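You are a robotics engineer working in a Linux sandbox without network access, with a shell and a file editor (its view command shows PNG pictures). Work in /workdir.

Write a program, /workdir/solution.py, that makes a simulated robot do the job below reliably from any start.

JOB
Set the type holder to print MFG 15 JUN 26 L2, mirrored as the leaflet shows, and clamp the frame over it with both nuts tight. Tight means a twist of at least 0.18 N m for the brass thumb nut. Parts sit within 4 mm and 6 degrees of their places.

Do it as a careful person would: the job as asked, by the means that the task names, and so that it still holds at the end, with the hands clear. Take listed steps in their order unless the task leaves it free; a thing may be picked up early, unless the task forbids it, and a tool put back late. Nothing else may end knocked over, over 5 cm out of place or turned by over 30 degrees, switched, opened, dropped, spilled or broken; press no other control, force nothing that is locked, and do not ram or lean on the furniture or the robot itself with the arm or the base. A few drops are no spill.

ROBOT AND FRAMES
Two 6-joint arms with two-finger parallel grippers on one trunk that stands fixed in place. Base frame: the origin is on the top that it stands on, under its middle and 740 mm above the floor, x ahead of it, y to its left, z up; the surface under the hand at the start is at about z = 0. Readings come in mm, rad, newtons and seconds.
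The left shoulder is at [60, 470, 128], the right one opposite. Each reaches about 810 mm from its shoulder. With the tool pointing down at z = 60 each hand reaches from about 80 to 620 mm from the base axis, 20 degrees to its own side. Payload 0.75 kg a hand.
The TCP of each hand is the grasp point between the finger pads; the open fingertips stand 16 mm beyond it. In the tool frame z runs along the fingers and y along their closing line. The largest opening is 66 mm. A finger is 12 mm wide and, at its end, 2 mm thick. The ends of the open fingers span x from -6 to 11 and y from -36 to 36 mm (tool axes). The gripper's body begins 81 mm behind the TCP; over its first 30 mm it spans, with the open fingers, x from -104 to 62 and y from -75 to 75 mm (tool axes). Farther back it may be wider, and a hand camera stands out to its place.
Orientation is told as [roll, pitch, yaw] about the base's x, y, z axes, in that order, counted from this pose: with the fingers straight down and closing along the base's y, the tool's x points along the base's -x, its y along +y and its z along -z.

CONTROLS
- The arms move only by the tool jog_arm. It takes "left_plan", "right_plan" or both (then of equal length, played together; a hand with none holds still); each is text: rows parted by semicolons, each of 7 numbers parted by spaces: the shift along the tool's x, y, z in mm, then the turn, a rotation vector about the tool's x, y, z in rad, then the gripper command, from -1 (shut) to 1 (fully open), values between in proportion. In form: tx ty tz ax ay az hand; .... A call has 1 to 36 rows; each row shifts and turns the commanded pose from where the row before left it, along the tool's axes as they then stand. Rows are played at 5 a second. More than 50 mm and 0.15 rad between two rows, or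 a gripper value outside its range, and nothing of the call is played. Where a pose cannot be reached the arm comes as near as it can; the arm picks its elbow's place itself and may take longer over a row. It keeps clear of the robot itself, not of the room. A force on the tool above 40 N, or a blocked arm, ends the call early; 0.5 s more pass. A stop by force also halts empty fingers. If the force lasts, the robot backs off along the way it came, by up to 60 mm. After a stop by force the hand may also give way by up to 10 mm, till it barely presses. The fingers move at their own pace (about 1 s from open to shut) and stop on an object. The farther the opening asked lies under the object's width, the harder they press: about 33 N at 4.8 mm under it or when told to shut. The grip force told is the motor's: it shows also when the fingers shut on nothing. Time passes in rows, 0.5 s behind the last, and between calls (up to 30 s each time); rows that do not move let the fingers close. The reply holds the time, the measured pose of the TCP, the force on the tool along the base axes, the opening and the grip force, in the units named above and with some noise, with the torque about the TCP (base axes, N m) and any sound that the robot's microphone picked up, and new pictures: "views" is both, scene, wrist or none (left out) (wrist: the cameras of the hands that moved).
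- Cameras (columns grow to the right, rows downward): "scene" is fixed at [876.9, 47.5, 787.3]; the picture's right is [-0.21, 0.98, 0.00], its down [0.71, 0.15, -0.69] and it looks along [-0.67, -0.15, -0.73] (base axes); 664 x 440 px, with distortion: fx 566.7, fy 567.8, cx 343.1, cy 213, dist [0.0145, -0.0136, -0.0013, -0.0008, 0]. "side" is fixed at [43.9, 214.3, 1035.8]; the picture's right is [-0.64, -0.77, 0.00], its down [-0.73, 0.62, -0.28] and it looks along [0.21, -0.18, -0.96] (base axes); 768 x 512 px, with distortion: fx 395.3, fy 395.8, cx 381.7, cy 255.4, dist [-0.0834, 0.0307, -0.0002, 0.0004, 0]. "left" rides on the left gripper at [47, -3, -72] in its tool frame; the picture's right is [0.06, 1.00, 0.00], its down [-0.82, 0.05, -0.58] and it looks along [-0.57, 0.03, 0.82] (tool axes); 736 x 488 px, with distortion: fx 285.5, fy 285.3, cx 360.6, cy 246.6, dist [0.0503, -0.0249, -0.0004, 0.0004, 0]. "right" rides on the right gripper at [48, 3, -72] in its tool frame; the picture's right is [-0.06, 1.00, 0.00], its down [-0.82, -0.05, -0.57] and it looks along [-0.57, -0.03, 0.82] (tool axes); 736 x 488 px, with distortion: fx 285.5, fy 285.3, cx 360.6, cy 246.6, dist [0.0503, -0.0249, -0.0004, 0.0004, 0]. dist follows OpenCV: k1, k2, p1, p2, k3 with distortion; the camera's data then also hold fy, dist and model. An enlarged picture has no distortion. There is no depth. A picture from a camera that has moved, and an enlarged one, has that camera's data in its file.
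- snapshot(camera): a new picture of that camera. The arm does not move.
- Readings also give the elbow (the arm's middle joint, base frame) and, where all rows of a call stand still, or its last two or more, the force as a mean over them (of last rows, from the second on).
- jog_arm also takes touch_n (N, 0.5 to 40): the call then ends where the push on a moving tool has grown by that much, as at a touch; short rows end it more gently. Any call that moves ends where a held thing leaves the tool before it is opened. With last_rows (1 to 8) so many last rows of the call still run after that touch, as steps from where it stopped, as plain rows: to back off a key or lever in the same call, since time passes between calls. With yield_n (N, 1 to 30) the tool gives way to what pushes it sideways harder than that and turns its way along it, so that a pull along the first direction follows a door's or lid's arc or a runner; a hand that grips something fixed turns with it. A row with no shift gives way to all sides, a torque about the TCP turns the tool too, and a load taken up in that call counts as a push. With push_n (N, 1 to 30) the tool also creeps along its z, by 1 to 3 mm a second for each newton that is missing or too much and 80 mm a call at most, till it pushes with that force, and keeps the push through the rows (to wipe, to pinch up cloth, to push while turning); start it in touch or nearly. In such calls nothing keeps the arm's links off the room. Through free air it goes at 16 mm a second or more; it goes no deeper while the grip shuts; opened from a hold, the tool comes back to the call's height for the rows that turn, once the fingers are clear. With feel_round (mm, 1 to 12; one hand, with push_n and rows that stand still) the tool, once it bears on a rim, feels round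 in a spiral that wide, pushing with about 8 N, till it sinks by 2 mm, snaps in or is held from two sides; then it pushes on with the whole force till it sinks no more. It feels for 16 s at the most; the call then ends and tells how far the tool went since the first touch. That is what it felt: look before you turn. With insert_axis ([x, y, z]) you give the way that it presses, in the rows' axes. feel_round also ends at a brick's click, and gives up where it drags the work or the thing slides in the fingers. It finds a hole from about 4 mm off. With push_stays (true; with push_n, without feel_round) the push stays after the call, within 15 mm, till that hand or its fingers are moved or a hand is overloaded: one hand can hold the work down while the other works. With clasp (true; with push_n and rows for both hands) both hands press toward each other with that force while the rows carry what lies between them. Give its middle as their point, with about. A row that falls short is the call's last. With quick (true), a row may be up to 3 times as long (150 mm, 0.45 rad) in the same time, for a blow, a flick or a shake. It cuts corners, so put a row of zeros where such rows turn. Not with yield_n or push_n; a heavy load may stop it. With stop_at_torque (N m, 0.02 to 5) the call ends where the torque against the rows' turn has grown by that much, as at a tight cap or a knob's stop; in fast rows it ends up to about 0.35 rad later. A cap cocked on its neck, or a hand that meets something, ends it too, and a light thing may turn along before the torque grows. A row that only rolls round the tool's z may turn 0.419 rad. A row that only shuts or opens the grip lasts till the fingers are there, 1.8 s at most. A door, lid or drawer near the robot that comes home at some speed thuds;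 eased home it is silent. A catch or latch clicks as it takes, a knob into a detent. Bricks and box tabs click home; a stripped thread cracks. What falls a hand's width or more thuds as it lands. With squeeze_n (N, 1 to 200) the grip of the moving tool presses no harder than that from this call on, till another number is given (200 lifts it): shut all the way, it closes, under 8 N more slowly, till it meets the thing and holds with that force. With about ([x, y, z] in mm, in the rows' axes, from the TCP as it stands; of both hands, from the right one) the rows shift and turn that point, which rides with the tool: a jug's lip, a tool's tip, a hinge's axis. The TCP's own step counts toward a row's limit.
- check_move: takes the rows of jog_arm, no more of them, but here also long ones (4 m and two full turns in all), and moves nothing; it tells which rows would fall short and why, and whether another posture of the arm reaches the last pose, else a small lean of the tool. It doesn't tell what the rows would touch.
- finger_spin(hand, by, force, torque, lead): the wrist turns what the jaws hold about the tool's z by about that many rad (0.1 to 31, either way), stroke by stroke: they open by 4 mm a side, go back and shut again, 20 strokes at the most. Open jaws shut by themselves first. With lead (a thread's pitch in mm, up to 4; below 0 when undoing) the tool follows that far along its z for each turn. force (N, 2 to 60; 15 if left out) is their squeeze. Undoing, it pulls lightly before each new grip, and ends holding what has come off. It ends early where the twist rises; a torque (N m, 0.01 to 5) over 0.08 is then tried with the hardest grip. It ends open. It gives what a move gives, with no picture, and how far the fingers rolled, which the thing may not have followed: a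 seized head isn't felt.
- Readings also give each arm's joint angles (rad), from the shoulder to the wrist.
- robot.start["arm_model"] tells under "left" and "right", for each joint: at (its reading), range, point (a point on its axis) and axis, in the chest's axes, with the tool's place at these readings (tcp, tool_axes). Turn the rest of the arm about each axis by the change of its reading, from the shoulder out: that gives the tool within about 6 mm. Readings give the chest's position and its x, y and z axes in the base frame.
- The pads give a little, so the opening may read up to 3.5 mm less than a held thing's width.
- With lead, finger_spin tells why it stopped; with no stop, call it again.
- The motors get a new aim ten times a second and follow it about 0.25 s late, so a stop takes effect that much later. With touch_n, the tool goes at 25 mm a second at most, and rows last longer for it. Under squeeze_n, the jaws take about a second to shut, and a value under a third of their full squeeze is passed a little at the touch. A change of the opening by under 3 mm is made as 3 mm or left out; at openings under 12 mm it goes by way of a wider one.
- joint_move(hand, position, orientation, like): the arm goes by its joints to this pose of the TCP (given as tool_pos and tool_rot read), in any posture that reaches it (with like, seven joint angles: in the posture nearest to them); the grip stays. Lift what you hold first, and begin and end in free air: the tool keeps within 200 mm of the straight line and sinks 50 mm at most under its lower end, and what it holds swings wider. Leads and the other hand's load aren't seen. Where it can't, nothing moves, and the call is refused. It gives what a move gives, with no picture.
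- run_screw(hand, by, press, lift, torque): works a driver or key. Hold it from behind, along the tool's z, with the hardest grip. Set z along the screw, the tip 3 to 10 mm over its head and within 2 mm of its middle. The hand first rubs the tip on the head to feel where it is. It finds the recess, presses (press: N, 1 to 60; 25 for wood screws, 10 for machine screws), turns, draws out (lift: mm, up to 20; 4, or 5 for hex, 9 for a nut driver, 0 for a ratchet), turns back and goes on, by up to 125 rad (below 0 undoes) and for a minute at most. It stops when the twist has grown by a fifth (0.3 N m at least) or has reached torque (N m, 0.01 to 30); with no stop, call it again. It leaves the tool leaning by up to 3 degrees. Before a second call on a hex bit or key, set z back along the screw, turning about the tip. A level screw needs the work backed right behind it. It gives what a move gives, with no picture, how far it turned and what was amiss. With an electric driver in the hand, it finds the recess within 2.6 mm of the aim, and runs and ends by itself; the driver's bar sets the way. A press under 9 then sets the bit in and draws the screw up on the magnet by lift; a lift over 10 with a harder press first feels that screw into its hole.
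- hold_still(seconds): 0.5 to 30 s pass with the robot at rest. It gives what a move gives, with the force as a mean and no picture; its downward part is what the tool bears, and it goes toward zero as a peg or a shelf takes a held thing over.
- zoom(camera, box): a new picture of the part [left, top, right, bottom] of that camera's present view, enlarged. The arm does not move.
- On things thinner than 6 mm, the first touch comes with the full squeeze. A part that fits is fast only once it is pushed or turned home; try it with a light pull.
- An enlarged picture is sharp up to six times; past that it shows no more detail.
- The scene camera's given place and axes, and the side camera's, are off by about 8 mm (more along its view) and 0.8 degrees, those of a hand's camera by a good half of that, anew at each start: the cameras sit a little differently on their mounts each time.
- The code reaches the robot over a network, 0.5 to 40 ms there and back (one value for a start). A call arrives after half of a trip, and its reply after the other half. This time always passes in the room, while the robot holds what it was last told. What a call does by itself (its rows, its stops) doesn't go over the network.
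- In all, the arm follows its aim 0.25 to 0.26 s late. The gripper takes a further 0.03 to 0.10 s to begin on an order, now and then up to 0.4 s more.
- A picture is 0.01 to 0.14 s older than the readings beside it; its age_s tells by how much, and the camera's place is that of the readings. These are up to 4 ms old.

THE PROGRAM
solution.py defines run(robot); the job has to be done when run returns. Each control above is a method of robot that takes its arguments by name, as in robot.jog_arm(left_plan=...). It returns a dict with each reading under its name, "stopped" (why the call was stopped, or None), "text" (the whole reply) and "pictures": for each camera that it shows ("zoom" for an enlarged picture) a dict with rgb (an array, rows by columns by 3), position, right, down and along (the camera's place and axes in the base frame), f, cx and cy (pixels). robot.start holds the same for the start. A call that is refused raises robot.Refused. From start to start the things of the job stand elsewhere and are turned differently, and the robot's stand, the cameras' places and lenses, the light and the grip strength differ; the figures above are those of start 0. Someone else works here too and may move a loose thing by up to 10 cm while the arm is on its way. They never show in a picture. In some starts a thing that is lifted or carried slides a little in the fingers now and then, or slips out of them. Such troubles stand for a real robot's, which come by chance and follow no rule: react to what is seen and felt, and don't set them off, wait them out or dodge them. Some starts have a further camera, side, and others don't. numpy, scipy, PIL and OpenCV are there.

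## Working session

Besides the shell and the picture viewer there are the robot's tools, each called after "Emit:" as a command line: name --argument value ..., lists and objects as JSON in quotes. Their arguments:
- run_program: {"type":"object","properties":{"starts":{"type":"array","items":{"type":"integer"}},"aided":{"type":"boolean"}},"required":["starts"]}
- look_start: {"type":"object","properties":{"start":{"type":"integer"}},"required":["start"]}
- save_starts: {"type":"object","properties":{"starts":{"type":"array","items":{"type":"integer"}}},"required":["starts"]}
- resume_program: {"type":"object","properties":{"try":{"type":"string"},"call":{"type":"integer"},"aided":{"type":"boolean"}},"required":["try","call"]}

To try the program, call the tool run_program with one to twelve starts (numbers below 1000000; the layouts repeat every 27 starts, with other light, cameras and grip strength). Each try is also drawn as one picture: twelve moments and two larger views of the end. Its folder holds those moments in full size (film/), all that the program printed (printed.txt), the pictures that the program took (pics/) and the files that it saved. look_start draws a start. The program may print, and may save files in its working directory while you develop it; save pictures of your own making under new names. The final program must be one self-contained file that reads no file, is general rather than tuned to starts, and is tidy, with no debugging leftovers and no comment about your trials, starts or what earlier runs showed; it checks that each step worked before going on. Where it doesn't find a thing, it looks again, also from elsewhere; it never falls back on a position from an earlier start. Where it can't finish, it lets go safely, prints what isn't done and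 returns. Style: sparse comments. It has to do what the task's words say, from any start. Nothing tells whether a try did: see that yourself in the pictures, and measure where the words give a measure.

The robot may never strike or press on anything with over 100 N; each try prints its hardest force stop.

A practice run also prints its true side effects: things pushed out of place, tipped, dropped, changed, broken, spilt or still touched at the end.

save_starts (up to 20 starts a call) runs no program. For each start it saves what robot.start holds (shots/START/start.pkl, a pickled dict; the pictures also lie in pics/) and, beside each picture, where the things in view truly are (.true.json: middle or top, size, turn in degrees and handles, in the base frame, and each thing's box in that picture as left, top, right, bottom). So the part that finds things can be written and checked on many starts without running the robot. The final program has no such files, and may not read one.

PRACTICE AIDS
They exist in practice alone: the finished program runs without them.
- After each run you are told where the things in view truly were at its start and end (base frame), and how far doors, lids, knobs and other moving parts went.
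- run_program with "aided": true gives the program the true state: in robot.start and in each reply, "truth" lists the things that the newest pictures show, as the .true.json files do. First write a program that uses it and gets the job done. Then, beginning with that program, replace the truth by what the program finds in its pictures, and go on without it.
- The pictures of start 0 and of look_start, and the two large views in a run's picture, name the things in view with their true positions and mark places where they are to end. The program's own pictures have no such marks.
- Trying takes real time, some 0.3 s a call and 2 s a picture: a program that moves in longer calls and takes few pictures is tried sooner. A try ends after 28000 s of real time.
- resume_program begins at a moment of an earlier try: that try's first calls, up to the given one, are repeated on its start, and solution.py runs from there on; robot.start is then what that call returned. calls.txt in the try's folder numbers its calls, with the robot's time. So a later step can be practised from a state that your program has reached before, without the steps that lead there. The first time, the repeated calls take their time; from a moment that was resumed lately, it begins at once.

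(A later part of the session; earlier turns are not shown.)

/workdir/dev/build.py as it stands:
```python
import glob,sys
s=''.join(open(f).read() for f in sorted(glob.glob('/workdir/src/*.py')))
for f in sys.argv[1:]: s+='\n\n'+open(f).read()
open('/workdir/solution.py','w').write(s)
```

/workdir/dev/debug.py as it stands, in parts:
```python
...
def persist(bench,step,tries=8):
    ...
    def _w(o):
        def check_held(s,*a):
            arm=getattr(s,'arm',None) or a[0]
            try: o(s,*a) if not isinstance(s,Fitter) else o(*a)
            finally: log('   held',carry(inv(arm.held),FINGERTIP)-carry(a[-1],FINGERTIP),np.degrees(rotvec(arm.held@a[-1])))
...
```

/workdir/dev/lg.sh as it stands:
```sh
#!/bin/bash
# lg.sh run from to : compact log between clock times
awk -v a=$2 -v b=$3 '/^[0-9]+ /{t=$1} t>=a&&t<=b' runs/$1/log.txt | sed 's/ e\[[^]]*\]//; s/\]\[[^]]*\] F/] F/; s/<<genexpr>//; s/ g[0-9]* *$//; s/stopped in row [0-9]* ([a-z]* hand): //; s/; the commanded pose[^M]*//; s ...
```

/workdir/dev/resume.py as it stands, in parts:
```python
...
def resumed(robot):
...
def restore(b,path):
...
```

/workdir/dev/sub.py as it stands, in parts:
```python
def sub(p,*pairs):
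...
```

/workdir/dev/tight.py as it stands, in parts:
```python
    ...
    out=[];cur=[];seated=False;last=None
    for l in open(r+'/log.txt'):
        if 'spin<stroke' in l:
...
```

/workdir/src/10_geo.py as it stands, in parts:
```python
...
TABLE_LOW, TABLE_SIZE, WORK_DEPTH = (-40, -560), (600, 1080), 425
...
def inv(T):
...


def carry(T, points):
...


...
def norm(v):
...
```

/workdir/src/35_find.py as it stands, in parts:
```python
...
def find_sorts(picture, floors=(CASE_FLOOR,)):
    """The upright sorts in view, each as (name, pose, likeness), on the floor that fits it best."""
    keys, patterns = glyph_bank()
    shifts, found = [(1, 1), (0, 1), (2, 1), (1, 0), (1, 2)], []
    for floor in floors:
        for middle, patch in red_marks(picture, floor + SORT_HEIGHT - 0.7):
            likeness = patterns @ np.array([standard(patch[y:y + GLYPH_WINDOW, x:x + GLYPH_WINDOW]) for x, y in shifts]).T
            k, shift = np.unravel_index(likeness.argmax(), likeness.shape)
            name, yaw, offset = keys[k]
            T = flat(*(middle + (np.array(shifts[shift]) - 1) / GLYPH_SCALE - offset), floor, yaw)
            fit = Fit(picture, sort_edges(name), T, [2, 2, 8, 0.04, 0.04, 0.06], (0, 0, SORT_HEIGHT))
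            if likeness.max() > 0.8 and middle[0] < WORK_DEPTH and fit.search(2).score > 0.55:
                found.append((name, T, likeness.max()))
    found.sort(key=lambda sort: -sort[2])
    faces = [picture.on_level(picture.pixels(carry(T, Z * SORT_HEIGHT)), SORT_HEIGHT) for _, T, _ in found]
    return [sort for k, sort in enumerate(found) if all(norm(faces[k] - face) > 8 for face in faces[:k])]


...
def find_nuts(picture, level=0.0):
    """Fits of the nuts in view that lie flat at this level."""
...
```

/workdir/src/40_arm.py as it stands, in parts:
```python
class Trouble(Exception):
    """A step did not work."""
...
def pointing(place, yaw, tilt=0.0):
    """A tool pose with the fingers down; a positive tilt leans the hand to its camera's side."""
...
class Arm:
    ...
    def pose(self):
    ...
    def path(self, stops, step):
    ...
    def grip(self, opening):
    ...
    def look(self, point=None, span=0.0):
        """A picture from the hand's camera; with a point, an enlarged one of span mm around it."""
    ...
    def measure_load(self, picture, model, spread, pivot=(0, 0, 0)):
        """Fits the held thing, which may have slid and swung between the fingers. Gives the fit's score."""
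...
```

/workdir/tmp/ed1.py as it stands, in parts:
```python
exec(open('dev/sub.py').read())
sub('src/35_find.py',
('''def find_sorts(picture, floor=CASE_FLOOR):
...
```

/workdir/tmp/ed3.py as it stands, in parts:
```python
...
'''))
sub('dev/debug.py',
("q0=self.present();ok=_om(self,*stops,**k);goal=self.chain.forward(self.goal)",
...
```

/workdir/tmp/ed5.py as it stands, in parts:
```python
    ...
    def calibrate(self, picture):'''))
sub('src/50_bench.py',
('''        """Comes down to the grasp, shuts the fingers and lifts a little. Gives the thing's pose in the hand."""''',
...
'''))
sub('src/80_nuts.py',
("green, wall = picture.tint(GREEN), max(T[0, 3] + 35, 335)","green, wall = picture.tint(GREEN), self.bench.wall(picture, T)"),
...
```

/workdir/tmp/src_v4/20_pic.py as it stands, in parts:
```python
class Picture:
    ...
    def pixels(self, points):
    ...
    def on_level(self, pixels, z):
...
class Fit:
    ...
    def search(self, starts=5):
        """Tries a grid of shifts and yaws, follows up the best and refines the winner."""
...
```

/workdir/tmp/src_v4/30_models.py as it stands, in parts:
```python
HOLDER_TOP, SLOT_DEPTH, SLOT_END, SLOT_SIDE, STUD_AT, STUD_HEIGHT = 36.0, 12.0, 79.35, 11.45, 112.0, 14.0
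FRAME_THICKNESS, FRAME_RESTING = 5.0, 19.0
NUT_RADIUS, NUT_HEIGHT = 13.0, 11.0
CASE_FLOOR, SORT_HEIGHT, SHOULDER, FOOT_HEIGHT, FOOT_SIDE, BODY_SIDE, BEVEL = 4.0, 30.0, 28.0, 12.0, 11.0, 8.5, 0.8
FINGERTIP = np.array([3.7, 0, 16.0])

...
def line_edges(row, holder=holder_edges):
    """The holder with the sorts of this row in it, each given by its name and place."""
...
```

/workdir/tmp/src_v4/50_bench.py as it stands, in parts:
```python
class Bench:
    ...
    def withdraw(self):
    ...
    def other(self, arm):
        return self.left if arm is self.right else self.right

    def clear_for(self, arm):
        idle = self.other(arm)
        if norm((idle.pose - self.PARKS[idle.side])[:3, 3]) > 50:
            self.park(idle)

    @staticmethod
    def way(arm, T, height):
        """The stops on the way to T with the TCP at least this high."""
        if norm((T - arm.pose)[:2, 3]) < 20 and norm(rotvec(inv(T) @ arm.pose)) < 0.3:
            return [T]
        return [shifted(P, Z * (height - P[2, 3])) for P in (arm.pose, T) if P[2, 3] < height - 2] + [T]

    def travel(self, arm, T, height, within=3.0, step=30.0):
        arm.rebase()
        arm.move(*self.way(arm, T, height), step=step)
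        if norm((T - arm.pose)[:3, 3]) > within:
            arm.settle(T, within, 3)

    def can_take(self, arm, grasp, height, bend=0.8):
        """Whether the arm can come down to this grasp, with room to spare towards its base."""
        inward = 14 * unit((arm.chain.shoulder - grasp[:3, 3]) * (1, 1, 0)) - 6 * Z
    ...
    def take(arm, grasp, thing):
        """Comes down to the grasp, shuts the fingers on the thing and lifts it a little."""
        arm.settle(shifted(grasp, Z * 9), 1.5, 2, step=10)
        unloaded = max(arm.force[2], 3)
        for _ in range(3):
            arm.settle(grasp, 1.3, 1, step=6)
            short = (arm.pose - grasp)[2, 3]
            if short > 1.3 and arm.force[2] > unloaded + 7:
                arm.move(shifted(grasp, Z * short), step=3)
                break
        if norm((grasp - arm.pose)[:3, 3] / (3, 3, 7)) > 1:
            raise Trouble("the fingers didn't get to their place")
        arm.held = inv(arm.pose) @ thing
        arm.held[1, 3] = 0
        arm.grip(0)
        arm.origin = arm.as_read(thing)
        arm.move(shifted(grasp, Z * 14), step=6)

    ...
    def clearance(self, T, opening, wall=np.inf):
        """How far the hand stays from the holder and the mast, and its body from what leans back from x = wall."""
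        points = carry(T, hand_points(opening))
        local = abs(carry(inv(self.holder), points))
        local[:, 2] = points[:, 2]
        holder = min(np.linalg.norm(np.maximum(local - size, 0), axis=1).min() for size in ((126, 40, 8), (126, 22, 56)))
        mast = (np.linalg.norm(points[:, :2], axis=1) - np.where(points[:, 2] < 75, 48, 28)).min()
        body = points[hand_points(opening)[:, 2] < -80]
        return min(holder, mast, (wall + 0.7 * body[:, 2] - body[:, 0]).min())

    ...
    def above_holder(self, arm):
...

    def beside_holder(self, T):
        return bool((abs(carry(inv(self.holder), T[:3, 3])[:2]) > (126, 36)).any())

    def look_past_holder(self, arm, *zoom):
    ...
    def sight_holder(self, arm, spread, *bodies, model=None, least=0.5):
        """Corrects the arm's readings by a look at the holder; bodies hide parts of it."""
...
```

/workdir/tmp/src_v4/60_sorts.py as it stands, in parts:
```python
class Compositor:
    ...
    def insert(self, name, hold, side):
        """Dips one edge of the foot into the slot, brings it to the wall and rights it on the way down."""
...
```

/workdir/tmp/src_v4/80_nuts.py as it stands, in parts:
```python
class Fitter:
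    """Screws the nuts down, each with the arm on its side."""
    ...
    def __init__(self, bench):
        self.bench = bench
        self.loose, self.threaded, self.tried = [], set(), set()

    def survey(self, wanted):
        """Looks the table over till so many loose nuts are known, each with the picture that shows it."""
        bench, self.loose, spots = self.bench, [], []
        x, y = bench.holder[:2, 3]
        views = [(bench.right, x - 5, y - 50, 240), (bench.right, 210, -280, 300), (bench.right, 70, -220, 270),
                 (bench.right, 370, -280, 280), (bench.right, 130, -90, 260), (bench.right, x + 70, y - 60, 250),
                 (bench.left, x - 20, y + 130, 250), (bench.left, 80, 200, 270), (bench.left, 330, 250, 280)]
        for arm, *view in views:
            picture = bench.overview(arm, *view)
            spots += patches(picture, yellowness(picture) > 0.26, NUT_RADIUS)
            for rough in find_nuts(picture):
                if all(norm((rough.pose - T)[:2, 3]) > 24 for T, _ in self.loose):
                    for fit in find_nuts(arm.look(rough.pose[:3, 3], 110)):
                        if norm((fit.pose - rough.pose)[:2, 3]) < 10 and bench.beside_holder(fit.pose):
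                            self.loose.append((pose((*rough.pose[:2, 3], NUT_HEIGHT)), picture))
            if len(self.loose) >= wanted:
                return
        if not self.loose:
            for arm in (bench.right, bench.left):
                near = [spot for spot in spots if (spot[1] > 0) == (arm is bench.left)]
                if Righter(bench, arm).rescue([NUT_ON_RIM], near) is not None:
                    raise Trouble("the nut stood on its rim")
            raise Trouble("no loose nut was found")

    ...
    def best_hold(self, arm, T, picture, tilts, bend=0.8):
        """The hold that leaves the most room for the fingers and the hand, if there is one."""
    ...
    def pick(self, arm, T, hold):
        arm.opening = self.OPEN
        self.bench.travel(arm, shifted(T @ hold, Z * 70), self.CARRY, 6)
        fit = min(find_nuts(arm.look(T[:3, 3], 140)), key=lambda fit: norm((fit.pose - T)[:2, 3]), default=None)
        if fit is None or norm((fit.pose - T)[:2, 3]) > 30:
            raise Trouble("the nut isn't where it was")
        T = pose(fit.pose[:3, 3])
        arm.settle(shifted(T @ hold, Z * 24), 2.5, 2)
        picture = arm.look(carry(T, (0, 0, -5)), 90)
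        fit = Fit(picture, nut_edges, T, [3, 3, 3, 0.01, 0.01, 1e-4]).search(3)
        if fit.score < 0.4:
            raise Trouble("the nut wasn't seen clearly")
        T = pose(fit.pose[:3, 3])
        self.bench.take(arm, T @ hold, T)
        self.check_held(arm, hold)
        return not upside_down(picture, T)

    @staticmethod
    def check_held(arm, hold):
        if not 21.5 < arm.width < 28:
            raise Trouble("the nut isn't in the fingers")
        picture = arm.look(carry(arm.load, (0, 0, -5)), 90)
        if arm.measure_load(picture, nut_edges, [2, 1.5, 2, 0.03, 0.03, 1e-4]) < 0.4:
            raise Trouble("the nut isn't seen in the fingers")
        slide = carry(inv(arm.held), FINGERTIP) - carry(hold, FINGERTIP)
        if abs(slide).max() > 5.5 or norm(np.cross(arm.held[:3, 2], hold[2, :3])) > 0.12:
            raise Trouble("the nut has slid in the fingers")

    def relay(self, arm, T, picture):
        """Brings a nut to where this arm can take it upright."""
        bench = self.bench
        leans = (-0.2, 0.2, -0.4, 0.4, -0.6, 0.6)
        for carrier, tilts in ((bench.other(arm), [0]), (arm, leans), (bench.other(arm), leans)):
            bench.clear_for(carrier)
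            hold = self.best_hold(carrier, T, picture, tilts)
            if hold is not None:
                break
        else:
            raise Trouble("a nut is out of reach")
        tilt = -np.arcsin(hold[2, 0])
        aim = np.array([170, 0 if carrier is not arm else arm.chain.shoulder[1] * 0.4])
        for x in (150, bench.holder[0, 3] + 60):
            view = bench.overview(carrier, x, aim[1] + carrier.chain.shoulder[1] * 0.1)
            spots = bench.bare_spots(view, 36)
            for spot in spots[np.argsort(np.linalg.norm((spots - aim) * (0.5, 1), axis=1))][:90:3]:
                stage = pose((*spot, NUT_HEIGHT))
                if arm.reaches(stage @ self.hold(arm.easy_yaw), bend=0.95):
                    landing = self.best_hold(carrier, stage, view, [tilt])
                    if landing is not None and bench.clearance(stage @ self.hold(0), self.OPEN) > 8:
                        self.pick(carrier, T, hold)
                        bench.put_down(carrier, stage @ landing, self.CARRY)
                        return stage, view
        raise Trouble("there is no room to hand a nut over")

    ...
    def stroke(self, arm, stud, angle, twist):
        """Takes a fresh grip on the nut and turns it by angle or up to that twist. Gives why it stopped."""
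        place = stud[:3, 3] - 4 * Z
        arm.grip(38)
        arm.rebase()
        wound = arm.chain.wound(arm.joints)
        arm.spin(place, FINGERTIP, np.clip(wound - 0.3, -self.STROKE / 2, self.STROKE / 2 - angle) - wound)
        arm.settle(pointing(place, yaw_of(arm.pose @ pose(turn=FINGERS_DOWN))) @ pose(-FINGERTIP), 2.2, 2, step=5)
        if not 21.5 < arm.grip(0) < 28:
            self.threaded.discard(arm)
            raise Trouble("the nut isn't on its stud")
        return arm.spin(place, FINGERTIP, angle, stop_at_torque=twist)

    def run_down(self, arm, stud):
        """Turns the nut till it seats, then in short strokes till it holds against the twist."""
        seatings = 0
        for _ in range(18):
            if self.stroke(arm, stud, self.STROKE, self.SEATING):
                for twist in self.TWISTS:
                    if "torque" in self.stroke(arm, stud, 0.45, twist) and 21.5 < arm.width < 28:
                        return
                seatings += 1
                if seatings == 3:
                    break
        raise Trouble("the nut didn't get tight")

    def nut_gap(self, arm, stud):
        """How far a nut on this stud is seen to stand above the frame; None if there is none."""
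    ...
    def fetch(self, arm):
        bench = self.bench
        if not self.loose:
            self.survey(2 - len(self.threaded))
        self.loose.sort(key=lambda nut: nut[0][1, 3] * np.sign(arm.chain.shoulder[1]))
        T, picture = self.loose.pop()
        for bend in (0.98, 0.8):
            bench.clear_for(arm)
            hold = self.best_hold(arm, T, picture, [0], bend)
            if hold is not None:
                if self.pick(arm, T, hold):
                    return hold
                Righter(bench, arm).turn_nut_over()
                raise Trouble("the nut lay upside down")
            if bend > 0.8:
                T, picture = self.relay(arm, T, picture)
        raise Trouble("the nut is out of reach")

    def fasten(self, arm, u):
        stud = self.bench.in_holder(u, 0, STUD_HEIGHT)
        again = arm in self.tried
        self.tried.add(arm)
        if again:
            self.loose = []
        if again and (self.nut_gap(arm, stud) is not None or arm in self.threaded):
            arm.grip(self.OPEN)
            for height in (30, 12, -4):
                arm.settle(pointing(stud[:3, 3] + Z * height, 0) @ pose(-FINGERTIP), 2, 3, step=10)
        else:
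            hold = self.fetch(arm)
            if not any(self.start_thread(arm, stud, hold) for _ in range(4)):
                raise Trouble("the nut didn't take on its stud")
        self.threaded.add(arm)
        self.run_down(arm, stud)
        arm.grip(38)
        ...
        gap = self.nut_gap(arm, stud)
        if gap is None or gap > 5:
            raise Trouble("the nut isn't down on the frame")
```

```bash
cd /workdir && for r in runs/0{1,2,3,4}*; do [ -f $r/log.txt ] || continue; grep -n "STOP.*left the tool" $r/log.txt | while IFS=: read n rest; do t0=$(head -$n $r/log.txt | grep "take<" | tail -2 | head -1 | sed -E 's/^([0-9]+) . [^ ]* at(\[[^]]*\]).*/\1 \2/'); s=$(head -$n $r/log.txt | grep "^##" | tail -1); echo "${r#runs/} $s | from $t0 | $(echo $rest | sed -E 's/^([0-9]+) . ([^ ]*) at(\[[^]]*\]).*/\1 \2 \3/')"; done; done | tr -s ' ' | cut -c1-170; echo; for r in runs/0{23,30,44,46}*; do awk '/^##/{s=$2" "$3} /held \[/{gsub(/[][]/," "); d=sqrt($2^2+$3^2+$4^2); a=sqrt($5^2+$6^2+$7^2); if(p==s && (((d-pd)>2.5)||(a-pa)>4)) printf "%s %s d%.1f->%.1f a%.0f->%.0f; ", FILENAME, s, pd,d,pa,a; p=s;pd=d;pa=a}' $r/log.txt; done | sed 's#runs/##g; s#/log.txt##g' | cut -c1-1800
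```

```text
019_start0 | from 358 [ 264.5 -351. 15.7] | 467 run<run [ 309.1 -167.3 50.9]
019_start0 | from 358 [ 264.5 -351. 15.7] | 626 run<run [ 308. -169.3 50.6]
022_start0 | from | 571 turn<run [ 305.7 -141.8 68.6]
026_start5 ## fasten 112.0 | from 441 [ 171.8 -184.9 17.3] | 668 spin<run_down [ 268.9 -146.7 63.2]
026_start6 ## fasten 112.0 | from 399 [ 155.5 -348.4 16.6] | 400 take<pick [ 155.8 -348.6 30.6]
026_start6 ## fasten -112.0 | from 684 [198.9 -72.1 16.9] | 687 travel<start_thread [198.8 -71.1 109.5]
027_start14 ## fasten 112.0 | from 619 [352.7 -7.9 19.5] | 777 spin<run_down [272.6 -96. 61.7]
027_start14 ## fasten 112.0 | from 619 [352.7 -7.9 19.5] | 791 spin<run_down [ 270.8 -101.4 61.6]
027_start14 ## fasten 112.0 | from 619 [352.7 -7.9 19.5] | 798 spin<run_down [ 271. -100.7 60.9]
027_start14 ## fasten 112.0 | from 619 [352.7 -7.9 19.5] | 805 spin<run_down [272.4 -96.5 61. ]
027_start14 ## fasten 112.0 | from 619 [352.7 -7.9 19.5] | 814 spin<run_down [ 271.6 -100.3 62.7]
027_start14 ## fasten 112.0 | from 619 [352.7 -7.9 19.5] | 822 spin<run_down [271.7 -98. 60.9]
027_start14 ## fasten 112.0 | from 619 [352.7 -7.9 19.5] | 830 spin<run_down [ 271.4 -100.7 62.4]
027_start14 ## fasten 112.0 | from 619 [352.7 -7.9 19.5] | 838 spin<run_down [271.6 -98.9 61.1]
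027_start14 ## fasten 112.0 | from 619 [352.7 -7.9 19.5] | 879 spin<run_down [273.4 -96.2 64.4]
027_start19 ## fit_frame | from 342 [ 326.1 -353. 24.8] | 364 lay<<genexpr> [233.8 -48.3 62.9]
027_start7 ## fasten 112.0 | from 395 [ 35.3 -217.4 18.1] | 622 spin<run_down [ 248.1 -182.3 61.8]
027_start7 ## fasten 112.0 | from 395 [ 35.3 -217.4 18.1] | 636 spin<run_down [ 216.6 -152.2 63.6]
027_start7 ## fasten 112.0 | from 395 [ 35.3 -217.4 18.1] | 650 spin<run_down [ 242.4 -151.9 65.7]
027_start7 ## fasten 112.0 | from 395 [ 35.3 -217.4 18.1] | 664 spin<run_down [ 242.1 -151.5 66.3]
027_start7 ## fasten 112.0 | from 395 [ 35.3 -217.4 18.1] | 676 spin<run_down [ 212.2 -155.8 62.1]
027_start7 ## fasten 112.0 | from 395 [ 35.3 -217.4 18.1] | 703 spin<run_down [ 213.2 -155. 63.4]
027_start7 ## fasten 112.0 | from 395 [ 35.3 -217.4 18.1] | 713 spin<run_down [ 216.4 -152.3 63.5]
027_start7 ## fasten 112.0 | from 395 [ 35.3 -217.4 18.1] | 730 spin<run_down [ 250.4 -176.2 63.1]
027_start7 ## fasten 112.0 | from 395 [ 35.3 -217.4 18.1] | 757 spin<run_down [ 218.1 -149.7 66.3]
027_start7 ## fasten 112.0 | from 395 [ 35.3 -217.4 18.1] | 769 spin<run_down [ 216.9 -150.9 65.8]
027_start7 ## fasten 112.0 | from 395 [ 35.3 -217.4 18.1] | 779 spin<run_down [ 212.6 -153.9 63.6]
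027_start7 ## fasten 112.0 | from 395 [ 35.3 -217.4 18.1] | 792 spin<run_down [ 242.5 -151.6 66. ]
027_start7 ## fasten 112.0 | from 395 [ 35.3 -217.4 18.1] | 846 spin<run_down [ 217.1 -150.5 65.7]
027_start7 ## fasten 112.0 | from 395 [ 35.3 -217.4 18.1] | 881 spin<run_down [ 218.5 -149.8 65.7]
027_start7 ## fasten 112.0 | from 395 [ 35.3 -217.4 18.1] | 894 spin<run_down [ 217.9 -150. 66.5]
027_start7 ## fasten 112.0 | from 395 [ 35.3 -217.4 18.1] | 904 spin<run_down [ 211. -156. 63.8]
027_start7 ## fasten 112.0 | from 395 [ 35.3 -217.4 18.1] | 916 spin<run_down [ 217.8 -150.3 66.6]
027_start7 ## fasten 112.0 | from 395 [ 35.3 -217.4 18.1] | 928 spin<run_down [ 218.4 -149.6 65.7]
027_start7 ## fasten 112.0 | from 395 [ 35.3 -217.4 18.1] | 967 spin<run_down [ 249.6 -175.5 63.3]
027_start7 ## fasten 112.0 | from 395 [ 35.3 -217.4 18.1] | 982 spin<run_down [ 221.5 -147.7 65.9]
027_start7 ## fasten 112.0 | from 395 [ 35.3 -217.4 18.1] | 1030 spin<run_down [ 227.2 -157.7 67.9]
027_start7 ## fasten 112.0 | from 395 [ 35.3 -217.4 18.1] | 1043 spin<run_down [ 228.7 -147.1 66.3]
027_start7 ## fasten 112.0 | from 395 [ 35.3 -217.4 18.1] | 1080 spin<run_down [ 218.4 -150. 66.5]
027_start7 ## fasten 112.0 | from 395 [ 35.3 -217.4 18.1] | 1094 spin<run_down [ 228. -147. 67.4]
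027_start7 ## fasten 112.0 | from 395 [ 35.3 -217.4 18.1] | 1114 spin<run_down [ 218.3 -157.5 63.7]
027_start7 ## fasten 112.0 | from 395 [ 35.3 -217.4 18.1] | 1131 spin<run_down [ 231.1 -147.1 66.4]
027_start7 ## fasten 112.0 | from 395 [ 35.3 -217.4 18.1] | 1144 spin<run_down [ 219.7 -149.1 65.5]
027_start7 ## fasten 112.0 | from 395 [ 35.3 -217.4 18.1] | 1157 spin<run_down [ 232.1 -147.1 66.9]
027_start7 ## fasten 112.0 | from 395 [ 35.3 -217.4 18.1] | 1170 spin<run_down [ 220.1 -148.9 65.5]
027_start7 ## fasten 112.0 | from 395 [ 35.3 -217.4 18.1] | 1204 spin<run_down [ 213.4 -153.4 63.7]
027_start7 ## fasten 112.0 | from 395 [ 35.3 -217.4 18.1] | 1215 spin<run_down [ 224.2 -147. 66.1]
027_start7 ## fasten 112.0 | from 395 [ 35.3 -217.4 18.1] | 1228 spin<run_down [ 232.4 -147.3 66.7]
027_start7 ## fasten 112.0 | from 395 [ 35.3 -217.4 18.1] | 1240 spin<run_down [ 211.8 -155.4 64.3]
027_start7 ## fasten 112.0 | from 395 [ 35.3 -217.4 18.1] | 1273 spin<run_down [ 215.2 -151.3 63.5]
027_start7 ## fasten 112.0 | from 395 [ 35.3 -217.4 18.1] | 1323 spin<run_down [ 235.5 -147.6 66.1]
027_start7 ## fasten 112.0 | from 395 [ 35.3 -217.4 18.1] | 1337 spin<run_down [ 235.6 -148.2 67.1]
027_start7 ## fasten 112.0 | from 395 [ 35.3 -217.4 18.1] | 1370 spin<run_down [ 233.4 -156.9 67.8]
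027_start7 ## fasten 112.0 | from 395 [ 35.3 -217.4 18.1] | 1384 spin<run_down [ 234.8 -155.4 67.8]
027_start7 ## fasten 112.0 | from 395 [ 35.3 -217.4 18.1] | 1453 spin<run_down [ 249.6 -175.6 64.3]
027_start7 ## fasten 112.0 | from 395 [ 35.3 -217.4 18.1] | 1519 spin<run_down [ 234.4 -155.8 67.6]
027_start7 ## fasten 112.0 | from 395 [ 35.3 -217.4 18.1] | 1534 spin<run_down [ 233.2 -156.2 67.9]
027_start7 ## fasten 112.0 | from 395 [ 35.3 -217.4 18.1] | 1570 spin<run_down [ 212.6 -154.2 63.8]
027_start7 ## fasten 112.0 | from 395 [ 35.3 -217.4 18.1] | 1579 spin<run_down [ 212.6 -153.9 63.1]
027_start7 ## fasten 112.0 | from 395 [ 35.3 -217.4 18.1] | 1647 spin<run_down [ 237.7 -148.4 66.3]
027_start7 ## fasten 112.0 | from 395 [ 35.3 -217.4 18.1] | 1676 spin<run_down [ 213.3 -153. 62.9]
027_start7 ## fasten 112.0 | from 395 [ 35.3 -217.4 18.1] | 1686 spin<run_down [ 222.7 -147.9 65.9]
027_start7 ## fasten 112.0 | from 395 [ 35.3 -217.4 18.1] | 1740 spin<run_down [ 221.7 -148.3 66.4]
027_start7 ## fasten 112.0 | from 395 [ 35.3 -217.4 18.1] | 1753 spin<run_down [ 214.9 -152.4 64.3]
027_start7 ## fasten 112.0 | from 395 [ 35.3 -217.4 18.1] | 1789 spin<run_down [ 222.2 -148.2 67. ]
027_start7 ## fasten 112.0 | from 395 [ 35.3 -217.4 18.1] | 1801 spin<run_down [ 213.3 -153.4 63.7]
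027_start7 ## fasten 112.0 | from 395 [ 35.3 -217.4 18.1] | 1879 spin<run_down [ 223.4 -147.8 66.5]
027_start7 ## fasten 112.0 | from 395 [ 35.3 -217.4 18.1] | 1933 spin<run_down [ 219. -149.4 64.9]
027_start7 ## fasten 112.0 | from 395 [ 35.3 -217.4 18.1] | 1947 spin<run_down [ 243.3 -152.5 67. ]
027_start7 ## fasten 112.0 | from 395 [ 35.3 -217.4 18.1] | 1960 spin<run_down [ 223.3 -148. 66.6]
027_start7 ## fasten 112.0 | from 395 [ 35.3 -217.4 18.1] | 1972 spin<run_down [ 212.9 -154.4 64.7]
027_start7 ## fasten 112.0 | from 395 [ 35.3 -217.4 18.1] | 2008 spin<run_down [ 243.4 -152.8 67.6]
027_start7 ## fasten 112.0 | from 395 [ 35.3 -217.4 18.1] | 2019 spin<run_down [ 212.3 -154.9 63.6]
027_start7 ## fasten 112.0 | from 395 [ 35.3 -217.4 18.1] | 2080 spin<run_down [ 235.2 -156.7 68. ]
027_start7 ## fasten 112.0 | from 395 [ 35.3 -217.4 18.1] | 2091 spin<run_down [ 213.3 -153.5 63.6]
027_start7 ## fasten 112.0 | from 395 [ 35.3 -217.4 18.1] | 2103 spin<run_down [ 239.1 -149.3 66.3]
028_start7 | from | 619 spin<run [ 231.5 -156.3 68. ]
030_start10 ## fasten 112.0 | from 430 [ 375.1 -114.8 17.1] | 434 travel<start_thread [ 374.1 -114.9 93.2]
030_start10 ## fasten 112.0 | from 1079 [353. -92.8 17.2] | 1082 travel<start_thread [351.9 -89.2 90.6]
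030_start7 ## step 3 | from 134 [ 90.1 295.9 35.7] | 136 take<pick [ 89.4 295.9 51.3]
030_start7 ## fasten -112.0 | from 698 [151.2 0.4 13.6] | 962 spin<stroke [253.6 57.4 64.8]
046_start63 ## fasten -112.0 | from 618 [ 294.8 -176.8 17.1] | 620 take<pick [ 294.1 -178.3 30.4]
046_start63 ## fasten -112.0 | from 686 [167.8 1.2 19.6] | 693 travel<start_thread [306.7 108.5 119.4]

030_start0 step 1 d32.5->36.6 a1->3; 030_start10 step 3 d33.4->36.0 a0->2; 030_start10 step 4 d34.2->38.0 a1->2; 030_start10 fit_frame  d8.7->11.5 a0->1; 030_start10 fasten 112.0 d8.3->11.4 a1->1; 030_start11 step 6 d32.2->36.2 a1->4; 030_start15 step 3 d32.1->35.8 a1->5; 030_start19 fasten 112.0 d8.5->11.1 a1->1; 030_start7 step 1 d32.2->34.8 a1->3; 030_start8 fit_frame  d7.4->8.0 a1->5; 030_start8 fit_frame  d7.6->7.4 a0->6; 044_start26 step 0 d3.2->5.8 a1->2; 044_start26 fasten 112.0 d4.0->6.9 a0->0; 044_start45 fasten -112.0 d0.4->4.1 a1->1; 044_start47 fit_frame  d17.6->38.5 a1->1; 044_start49 step 5 d0.7->3.7 a1->2; 044_start52 step 2 d1.2->4.0 a1->2; 044_start8 step 2 d0.9->3.8 a1->3; 046_start69 step 3 d0.4->4.1 a1->1; 046_start69 fit_frame  d1.5->5.2 a0->2; 
```

```bash
cd /workdir && grep -E "^[0-9]+ (68[5-9]|69[0-9]|70[0-3])\.[0-9] " runs/046_start63/calls.txt | tr '\n' ';'; dev/lg.sh 046_start63 690 703 120 | grep -E "fit|gap" | head; n=$(grep -m1 "find_nuts<nut_gap s0.59 n53" runs/046_start63/log.txt | sed -E 's/ *fit([0-9]+).*/\1/'); python3 tmp/cat.py tmp/a.png 2 0.75 runs/046_start63/ov/$((n-2)).jpg runs/046_start63/ov/$n.jpg
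```

```text
439 685.7 s jog_arm;440 687.0 s jog_arm;441 687.0 s zoom;442 692.6 s jog_arm;443 694.1 s jog_arm;444 695.2 s jog_arm;445 696.3 s jog_arm;446 696.3 s snapshot;447 696.5 s snapshot;448 696.6 s zoom;449 699.7 s jog_arm;450 702.8 s jog_arm;451 702.8 s snapshot;696 l travel<nut_gap at[248.7 110.4 126.9] miss[1.6 -0.8 1.9] F[5.3 -8.4 0.4] w43.7
 fit402 sight_holder<nut_gap s0.82 n318 d[-0.3 -0.7 -0.6][0.6 -0.1 -0.1] 
 fit403 sight_holder<nut_gap s0.80 n217 d[0.1 0.3 0. ][-0.2 0. 0. ] 
 fit404 find_nuts<nut_gap s0.59 n53 d[-0.1 -1.5 -1.8][-0.1 -0. -0. ] H:[-111.1 18. 17.2] [-0. -0.1 89.8]
gap None
 fit405 find_nuts<survey s0.31 n13 d[6.5 4.9 -7. ][0. -0. -0.] H:[426.1 35.4 -32. ] [0. 0. 89.8]
 fit406 find_nuts<survey s0.33 n13 d[5.9 6.7 -2.9][0. -0. -0.] H:[243.3 61.4 -27.9] [0. 0. 89.8]
```

View /workdir/tmp/a.png

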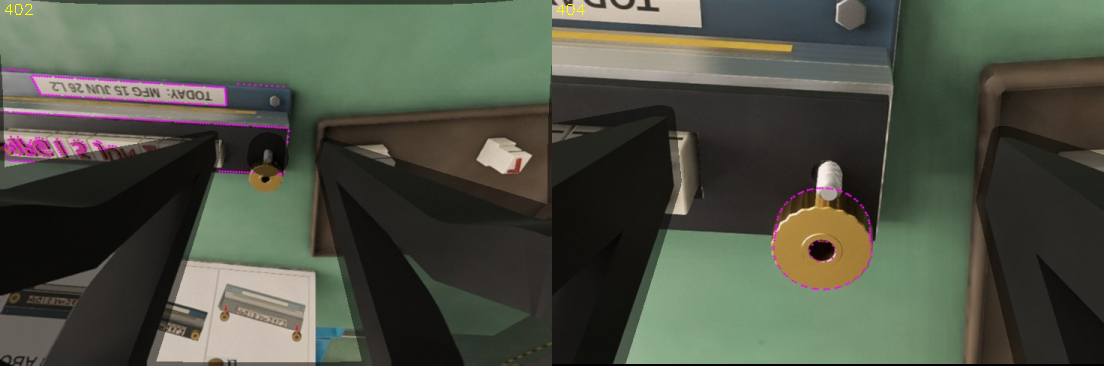

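```bash
cd /workdir && python3 - <<'E'
import sys; sys.path.insert(0,'dev')
from sub import sub
sub('src/30_models.py',
("FINGERTIP = np.array","""# The holder's base, the frame and the line on it, each as half its length, half its width and its top's level.
LEDGES = [(126, 40, 8), (126, 22, HOLDER_TOP + FRAME_THICKNESS), (SLOT_END, 9, HOLDER_TOP - SLOT_DEPTH + SORT_HEIGHT)]
FINGERTIP = np.array"""))
sub('src/35_find.py',
("if likeness.max() > 0.8 and middle[0] < WORK_DEPTH and fit","if likeness.max() > 0.8 and (name != \"1\" or middle[0] < WORK_DEPTH) and fit"))
sub('src/50_bench.py',
("""        holder = min(np.linalg.norm(np.maximum(local - size, 0), axis=1).min() for size in ((126, 40, 8), (126, 22, 56)))
""","""        gaps = [local - size for size in LEDGES] + [abs(local - STUD_AT * X) - (NUT_RADIUS, NUT_RADIUS, 52)]
        holder = np.linalg.norm(np.maximum(gaps, 0), axis=2).min()
"""),
("""    def beside_holder(self, T):
        return bool((abs(carry(inv(self.holder), T[:3, 3])[:2]) > (126, 36)).any())
""","""    def beside_holder(self, T, size=(126, 36)):
        return bool((abs(carry(inv(self.holder), T[:3, 3])[:2]) > size).any())
"""))
sub('src/80_nuts.py',
("""        self.loose, self.threaded, self.tried = [], set(), set()
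""","""        self.loose, self.turned, self.tried = [], {}, set()
"""),
("""    @staticmethod
    def hold(yaw""","""    def strays(self, arm):
        \"\"\"The nut that has landed on the holder, if there is one, with a picture that shows it.\"\"\"
        bench, found = self.bench, []
        bench.above_holder(arm)
        wide = bench.sight_holder(arm, 8, model=line_edges(bench.row, framed_edges), least=0.35)
        picture = arm.look(bench.holder[:3, 3], 210)
        for length, width, level in LEDGES:
            for fit in find_nuts(picture, level):
                middle = picture.pixels(fit.pose[:3, 3])
                T = pose(picture.on_level(middle, level + NUT_HEIGHT))
                u, v, _ = carry(inv(bench.holder), picture.on_level(middle, HOLDER_TOP + 19))
                if fit.score > 0.45 and np.hypot(abs(u) - STUD_AT, v) > 9 and not bench.beside_holder(T, (length + 4, width + 4)):
                    found.append((abs(fit.change[2]) / 50 - fit.score, T))
        return [(T, wide) for _, T in sorted(found, key=lambda nut: nut[0])[:1]]

    @staticmethod
    def hold(yaw"""),
("""        fit = min(find_nuts(arm.look(T[:3, 3], 140)), key=lambda fit: norm((fit.pose - T)[:2, 3]), default=None)
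""","""        fit = min(find_nuts(arm.look(T[:3, 3], 140), T[2, 3] - NUT_HEIGHT),
                  key=lambda fit: norm((fit.pose - T)[:2, 3]), default=None)
"""),
("""        self.bench.take(arm, T @ hold, T)
        self.check_held(arm, hold)
        return""","""        self.bench.take(arm, T @ hold, T)
        if not self.gripped(arm):
            raise Trouble("the nut isn't in the fingers")
        return"""),
("""    @staticmethod
    def check_held(arm, hold):
        if not 21.5 < arm.width < 28:
            raise Trouble("the nut isn't in the fingers")
        picture = arm.look(carry(arm.load, (0, 0, -5)), 90)
        if arm.measure_load(picture, nut_edges, [2, 1.5, 2, 0.03, 0.03, 1e-4]) < 0.4:
""","""    @staticmethod
    def gripped(arm):
        return 21.5 < arm.width < 28

    def check_held(self, arm, hold):
        picture = arm.look(carry(arm.load, (0, 0, -5)), 90)
        if not self.gripped(arm) or arm.measure_load(picture, nut_edges, [2, 1.5, 2, 0.03, 0.03, 1e-4]) < 0.4:
"""),
("""        leans = (-0.2, 0.2,""","""        leans = (0, -0.2, 0.2,"""),
("""        if not 21.5 < arm.width < 28:
            raise Trouble("the nut left the fingers")""","""        if not self.gripped(arm):
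            raise Trouble("the nut left the fingers")"""),
("""        if not 21.5 < arm.grip(0) < 28:
            self.threaded.discard(arm)
            raise""","""        arm.grip(0)
        if not self.gripped(arm):
            raise"""),
("""twist) and 21.5 < arm.width < 28:""","""twist) and self.gripped(arm):"""),
("""                if seatings == 3:
                    break
""","""                if seatings == 3:
                    break
            else:
                self.turned[arm] += self.STROKE
"""),
("""        if not self.loose:
            self.survey(2 - len(self.threaded))
""","""        if bench.setbacks:
            self.loose = self.strays(arm)
        if not self.loose:
            self.survey(2 - len(self.turned))
"""),
("""            hold = self.best_hold(arm, T, picture, [0], bend)
            if hold is not None:
                if self.pick""","""            hold = self.best_hold(arm, T, picture, [0], bend) if bench.beside_holder(T, (136, 48)) else None
            if hold is not None:
                if self.pick"""),
("""        again = arm in self.tried
        self.tried.add(arm)
        if again:
            self.loose = []
        if again and (self.nut_gap(arm, stud) is not None or arm in self.threaded):
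""","""        if self.bench.setbacks and self.nut_gap(arm, stud) is not None:
"""),
("""        else:
            hold = self.fetch(arm)
""","""        else:
            self.turned.pop(arm, None)
            hold = self.fetch(arm)
"""),
("""        self.threaded.add(arm)
        self.run_down""","""        self.turned.setdefault(arm, 0.0)
        self.run_down"""),
("""        if gap is None or gap > 5:""","""        if gap is None or gap > (8 if self.turned[arm] > 40 else 5):"""),
("self.loose, self.turned, self.tried = [], {}, set()","self.loose, self.turned = [], {}"))
sub('dev/debug.py',("o(s,*a) if not isinstance(s,Fitter) else o(*a)","o(s,*a)"))
E
sed -n '/def fetch/,$p' src/80_nuts.py; for r in runs/04[46]_*; do awk '/## fasten/{if(n)printf "%d ",n; n=0} /spin<stroke/&&!/STOP/&&/ w2/{if(!st)n++} /spin<stroke.*STOP/{st=1} /^gap [0-9]/{st=0} END{printf "%d; ",n}' $r/log.txt; done
```

```text
    def fetch(self, arm):
        bench = self.bench
        if bench.setbacks:
            self.loose = self.strays(arm)
        if not self.loose:
            self.survey(2 - len(self.turned))
        self.loose.sort(key=lambda nut: nut[0][1, 3] * np.sign(arm.chain.shoulder[1]))
        T, picture = self.loose.pop()
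        for bend in (0.98, 0.8):
            bench.clear_for(arm)
            hold = self.best_hold(arm, T, picture, [0], bend) if bench.beside_holder(T, (136, 48)) else None
            if hold is not None:
                if self.pick(arm, T, hold):
                    return hold
                Righter(bench, arm).turn_nut_over()
                raise Trouble("the nut lay upside down")
            if bend > 0.8:
                T, picture = self.relay(arm, T, picture)
        raise Trouble("the nut is out of reach")

    def fasten(self, arm, u):
        stud = self.bench.in_holder(u, 0, STUD_HEIGHT)
        if self.bench.setbacks and self.nut_gap(arm, stud) is not None:
            arm.grip(self.OPEN)
            for height in (30, 12, -4):
                arm.settle(pointing(stud[:3, 3] + Z * height, 0) @ pose(-FINGERTIP), 2, 3, step=10)
        else:
            self.turned.pop(arm, None)
            hold = self.fetch(arm)
            if not any(self.start_thread(arm, stud, hold) for _ in range(4)):
                raise Trouble("the nut didn't take on its stud")
        self.turned.setdefault(arm, 0.0)
        self.run_down(arm, stud)
        arm.grip(38)
        arm.rise(60)
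        gap = self.nut_gap(arm, stud)
        if gap is None or gap > (8 if self.turned[arm] > 40 else 5):
            raise Trouble("the nut isn't down on the frame")
7 7; 8 7; 7 7; 8 7; 7 7; 7 7; 7 7; 7 7; 7 7; 7 7; 7 7; 7 7; 7 7; 7 7; 7 7 0; 7 8; 7 7; 7 7; 7 7; 7 7; 7 0; 8 7; 7 7; 7 7; 
```

```bash
cd /workdir && python3 - <<'E'
import sys; sys.path.insert(0,'dev')
from sub import sub
sub('src/80_nuts.py',
("""        if self.bench.setbacks and self.nut_gap(arm, stud) is not None:
""","""        if self.bench.setbacks and (self.nut_gap(arm, stud) is not None or arm in self.turned):
"""),
("""            self.turned.pop(arm, None)
            hold = self.fetch(arm)""","""            hold = self.fetch(arm)"""),
("""        if not self.gripped(arm):
            raise Trouble("the nut isn't on its stud")""","""        if not self.gripped(arm):
            del self.turned[arm]
            raise Trouble("the nut isn't on its stud")"""),
("self.turned[arm] > 40","self.turned[arm] > 6.5 * self.STROKE"))
E
cat > dev/n2.py <<'E'
def run(robot):
    b=resumed(robot);restore(b,'/workdir/runs/046_start63/state8.pkl');f=Fitter(b);f.turned[b.right]=32
    b.problem=Trouble('slip');first=[1]
    def step():
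        if first: first.pop();raise Trouble('slip')
        f.fasten(b.left,-STUD_AT)
    print(persist(b,step));b.withdraw()
E
python3 dev/build.py dev/resume.py dev/n2.py dev/debug.py
```

```text
(no output)
```

Emit:
resume_program --try "046_start63" --call 444

```text
start 63: the program ran to its end; ended at 976 s after 112 calls; force stops 0; side effects: none; picture: runs/047_start63/film.png
truly, at the start (base frame, mm): mfg type middle [398.0, 330.0, 19.0], turned -83.0 degrees; figure one type middle [294.0, 258.0, 19.0], turned -83.0 degrees; figure five type middle [357.0, 208.0, 19.0], turned -83.0 degrees; june type middle [335.0, 380.0, 19.0], turned -83.0 degrees; figure two type middle [280.0, 373.0, 19.0], turned -83.0 degrees; figure six type middle [413.0, 215.0, 19.0], turned -83.0 degrees; letter l type middle [342.0, 323.0, 19.0], turned -83.0 degrees; figure two type middle [405.0, 272.0, 19.0], turned -83.0 degrees; clamp frame middle [320.0, -342.0, 17.0], turned -99.0 degrees; brass thumb nut middle [296.0, -181.0, 6.0], turned -73.0 degrees; brass thumb nut middle [159.0, -371.0, 6.0], turned -125.0 degrees; july type middle [350.0, 265.0, 19.0], turned -83.0 degrees; exp type middle [302.0, 201.0, 19.0], turned -83.0 degrees; type case middle [346.0, 294.0, 6.0], turned -83.0 degrees; figure seven type middle [287.0, 316.0, 19.0], turned -83.0 degrees; figure three type middle [391.0, 387.0, 19.0], turned -83.0 degrees
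truly, at the end (base frame, mm): mfg type middle [285.0, -61.0, 39.0], turned -90.0 degrees; figure one type middle [285.0, -36.0, 39.0], turned -90.0 degrees; figure five type middle [285.0, -22.0, 39.0], turned -90.0 degrees; june type middle [285.0, 3.0, 39.0], turned -90.0 degrees; figure two type middle [285.0, 28.0, 39.0], turned -90.0 degrees; figure six type middle [285.0, 42.0, 39.0], turned -90.0 degrees; letter l type middle [285.0, 56.0, 39.0], turned -90.0 degrees; figure two type middle [285.0, 70.0, 39.0], turned -90.0 degrees; clamp frame middle [286.0, -1.0, 39.0], turned -90.0 degrees; brass thumb nut middle [285.0, 112.0, 47.0], turned 33.0 degrees; brass thumb nut middle [285.0, -112.0, 47.0], turned 0.0 degrees; figure seven type middle [287.0, 316.0, 19.0], turned -83.0 degrees; frame rest middle [320.0, -342.0, 7.0], turned -99.0 degrees; july type middle [350.0, 265.0, 19.0], turned -83.0 degrees; type case middle [346.0, 294.0, 6.0], turned -83.0 degrees; exp type middle [302.0, 201.0, 19.0], turned -83.0 degrees
0  slip
True
```

```bash
cd /workdir && cat > dev/n3.py <<'E'
import glob
def run(robot):
    n=int(re.search(r'start(\d+)',os.getcwd()).group(1))
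    b=resumed(robot);restore(b,sorted(glob.glob(f'/workdir/runs/04[46]_start{n}/state8.pkl'))[0]);f=Fitter(b)
    rng=np.random.default_rng(n+int(os.getcwd().split('/')[-1][:3]));arm=b.right
    f.turned[b.left]=0;osv=f.survey;home=[]
    def survey(w):
        osv(2 if home else 1)
        if home:
            f.loose=[x for x in f.loose if norm((x[0]-home[0])[:2,3])>25]
            if not f.loose: raise Trouble('LOST')
    osv(2);f.loose.sort(key=lambda nut:-nut[0][1,3]);home.append(f.loose[0][0]);f.loose=f.loose[1:];f.survey=survey
    for k in range(9):
        first=[1]*(k>0)
        def step():
            if first: first.pop();raise Trouble('')
            hold=f.fetch(arm);b.travel(arm,pointing(carry(b.holder,(STUD_AT,-22,84)),0),110,8,step=25);f.check_held(arm,hold)
        if not persist(b,step,5): break
        u,v=rng.uniform(30,125),rng.uniform(-36,18)
        b.travel(arm,pointing(carry(b.holder,(u,v,rng.uniform(55,84))),rng.uniform(-1,1)),90,8);arm.grip(44)
        print('drop',k,round(u),round(v))
    b.withdraw()
E
python3 dev/build.py dev/resume.py dev/n3.py dev/debug.py; for s in 57 61 67; do t=$(awk '/^[0-9]+ /{t=$1} /## fasten/{print t; exit}' runs/046_start$s/log.txt); echo "$s t=$t $(awk -v t=$t '$2>t-1&&$2<t+4.5' runs/046_start$s/calls.txt | tr '\n' ';')"; done
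```

```text
57 t=345 277 345.4 s jog_arm;278 345.4 s snapshot;279 345.6 s zoom;280 346.8 s jog_arm;281 346.8 s snapshot;282 347.2 s zoom;283 347.4 s zoom;284 347.7 s check_move;
61 t=384 323 384.4 s jog_arm;324 384.4 s snapshot;325 384.6 s zoom;326 385.9 s jog_arm;327 385.9 s snapshot;
67 t=366 292 366.5 s jog_arm;293 366.6 s snapshot;294 366.8 s zoom;295 368.1 s jog_arm;296 368.1 s snapshot;297 368.4 s zoom;298 368.6 s zoom;
```

Emit:
resume_program --try "046_start57" --call 279

```text
start 57: the program ran to its end; ended at 456 s after 80 calls; force stops 0; side effects: none; picture: runs/048_start57/film.png
truly, at the start (base frame, mm): mfg type middle [346.0, 297.0, 19.0], turned -97.0 degrees; figure one type middle [228.0, 253.0, 19.0], turned -97.0 degrees; figure five type middle [276.0, 188.0, 19.0], turned -97.0 degrees; june type middle [297.0, 361.0, 19.0], turned -97.0 degrees; figure two type middle [242.0, 368.0, 19.0], turned -97.0 degrees; figure six type middle [332.0, 181.0, 19.0], turned -97.0 degrees; letter l type middle [290.0, 303.0, 19.0], turned -97.0 degrees; figure two type middle [339.0, 239.0, 19.0], turned -97.0 degrees; clamp frame middle [311.0, -349.0, 17.0], turned -59.0 degrees; brass thumb nut middle [339.0, -58.0, 6.0], turned 25.0 degrees; brass thumb nut middle [341.0, -112.0, 6.0], turned 76.0 degrees; frame rest middle [311.0, -349.0, 7.0], turned -59.0 degrees; sealed box carton middle [600.0, -440.0, 65.0], turned -86.0 degrees; july type middle [283.0, 246.0, 19.0], turned -97.0 degrees; figure seven type middle [235.0, 310.0, 19.0], turned -97.0 degrees; figure three type middle [353.0, 354.0, 19.0], turned -97.0 degrees
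truly, at the end (base frame, mm): mfg type middle [285.0, -61.0, 39.0], turned -90.0 degrees; figure one type middle [285.0, -36.0, 39.0], turned -90.0 degrees; figure five type middle [285.0, -22.0, 39.0], turned -90.0 degrees; june type middle [285.0, 3.0, 39.0], turned -90.0 degrees; figure two type middle [285.0, 28.0, 39.0], turned -90.0 degrees; figure six type middle [285.0, 42.0, 39.0], turned -90.0 degrees; letter l type middle [285.0, 56.0, 39.0], turned -90.0 degrees; figure two type middle [285.0, 71.0, 39.0], turned -90.0 degrees; clamp frame middle [285.0, -1.0, 39.0], turned -90.0 degrees; brass thumb nut middle [339.0, -58.0, 6.0], turned 25.0 degrees; brass thumb nut middle [295.0, -89.0, 51.0], turned -106.0 degrees; figure seven type middle [235.0, 310.0, 19.0], turned -97.0 degrees; july type middle [283.0, 246.0, 19.0], turned -97.0 degrees; frame rest middle [312.0, -348.0, 7.0], turned -59.0 degrees; type case middle [287.0, 275.0, 6.0], turned -97.0 degrees; figure three type middle [353.0, 354.0, 19.0], turned -97.0 degrees
drop 0 91 18
371  
378  a nut is out of reach
386  a nut is out of reach
418  LOST
453  LOST
```

Emit:
resume_program --try "046_start61" --call 325

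```text
start 61: the program ran to its end; ended at 678 s after 225 calls; force stops 0; side effects: none; picture: runs/049_start61/film.png
truly, at the start (base frame, mm): mfg type middle [176.0, 286.0, 19.0], turned -57.0 degrees; figure one type middle [115.0, 176.0, 19.0], turned -57.0 degrees; figure five type middle [193.0, 158.0, 19.0], turned -57.0 degrees; june type middle [98.0, 303.0, 19.0], turned -57.0 degrees; figure two type middle [51.0, 273.0, 19.0], turned -57.0 degrees; figure six type middle [240.0, 189.0, 19.0], turned -57.0 degrees; letter l type middle [130.0, 255.0, 19.0], turned -57.0 degrees; figure two type middle [208.0, 237.0, 19.0], turned -57.0 degrees; clamp frame middle [261.0, -355.0, 17.0], turned -90.0 degrees; brass thumb nut middle [127.0, -199.0, 6.0], turned 169.0 degrees; brass thumb nut middle [38.0, -216.0, 6.0], turned 31.0 degrees; leaflet middle [513.0, -34.0, 133.0], turned -81.0 degrees; exp type middle [147.0, 127.0, 19.0], turned -57.0 degrees; july type middle [161.0, 207.0, 19.0], turned -57.0 degrees; type case middle [146.0, 231.0, 6.0], turned -57.0 degrees; figure three type middle [144.0, 334.0, 19.0], turned -57.0 degrees
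truly, at the end (base frame, mm): 
drop 0 118 -8
413  
drop 1 53 11
466  
drop 2 39 -12
500  
550  the nut isn't where it was
588  no loose nut was found
626  the nut isn't where it was
670  the nut isn't where it was
```

Emit:
resume_program --try "046_start67" --call 294

```text
start 67: the program ran to its end; ended at 524 s after 118 calls; force stops 0; side effects: none; picture: runs/050_start67/film.png
truly, at the start (base frame, mm): mfg type middle [269.0, 305.0, 19.0], turned -74.0 degrees; figure one type middle [178.0, 218.0, 19.0], turned -74.0 degrees; figure five type middle [248.0, 178.0, 19.0], turned -74.0 degrees; june type middle [199.0, 345.0, 19.0], turned -74.0 degrees; figure two type middle [145.0, 329.0, 19.0], turned -74.0 degrees; figure six type middle [301.0, 194.0, 19.0], turned -74.0 degrees; letter l type middle [215.0, 289.0, 19.0], turned -74.0 degrees; figure two type middle [285.0, 249.0, 19.0], turned -74.0 degrees; clamp frame middle [207.0, -344.0, 17.0], turned -87.0 degrees; brass thumb nut middle [314.0, -436.0, 6.0], turned 171.0 degrees; brass thumb nut middle [321.0, -183.0, 6.0], turned -36.0 degrees; figure three type middle [252.0, 361.0, 19.0], turned -74.0 degrees; july type middle [231.0, 234.0, 19.0], turned -74.0 degrees; type case middle [223.0, 261.0, 6.0], turned -74.0 degrees; figure seven type middle [161.0, 273.0, 19.0], turned -74.0 degrees; exp type middle [194.0, 162.0, 19.0], turned -74.0 degrees
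truly, at the end (base frame, mm): mfg type middle [235.0, -111.0, 39.0], turned -90.0 degrees; figure one type middle [235.0, -86.0, 39.0], turned -90.0 degrees; figure five type middle [235.0, -72.0, 39.0], turned -90.0 degrees; june type middle [235.0, -47.0, 39.0], turned -90.0 degrees; figure two type middle [235.0, -22.0, 39.0], turned -90.0 degrees; figure six type middle [235.0, -8.0, 39.0], turned -90.0 degrees; letter l type middle [235.0, 6.0, 39.0], turned -90.0 degrees; figure two type middle [235.0, 20.0, 39.0], turned -90.0 degrees; clamp frame middle [234.0, -49.0, 39.0], turned -90.0 degrees; brass thumb nut middle [187.0, -134.0, 13.0], turned 92.0 degrees; brass thumb nut middle [321.0, -183.0, 6.0], turned -36.0 degrees; figure three type middle [252.0, 361.0, 19.0], turned -74.0 degrees; frame rest middle [207.0, -344.0, 7.0], turned -87.0 degrees; july type middle [231.0, 233.0, 19.0], turned -74.0 degrees; figure seven type middle [161.0, 273.0, 19.0], turned -74.0 degrees; type case middle [223.0, 261.0, 6.0], turned -74.0 degrees
drop 0 113 -27
388  
420  LOST
453  LOST
487  LOST
521  LOST
```

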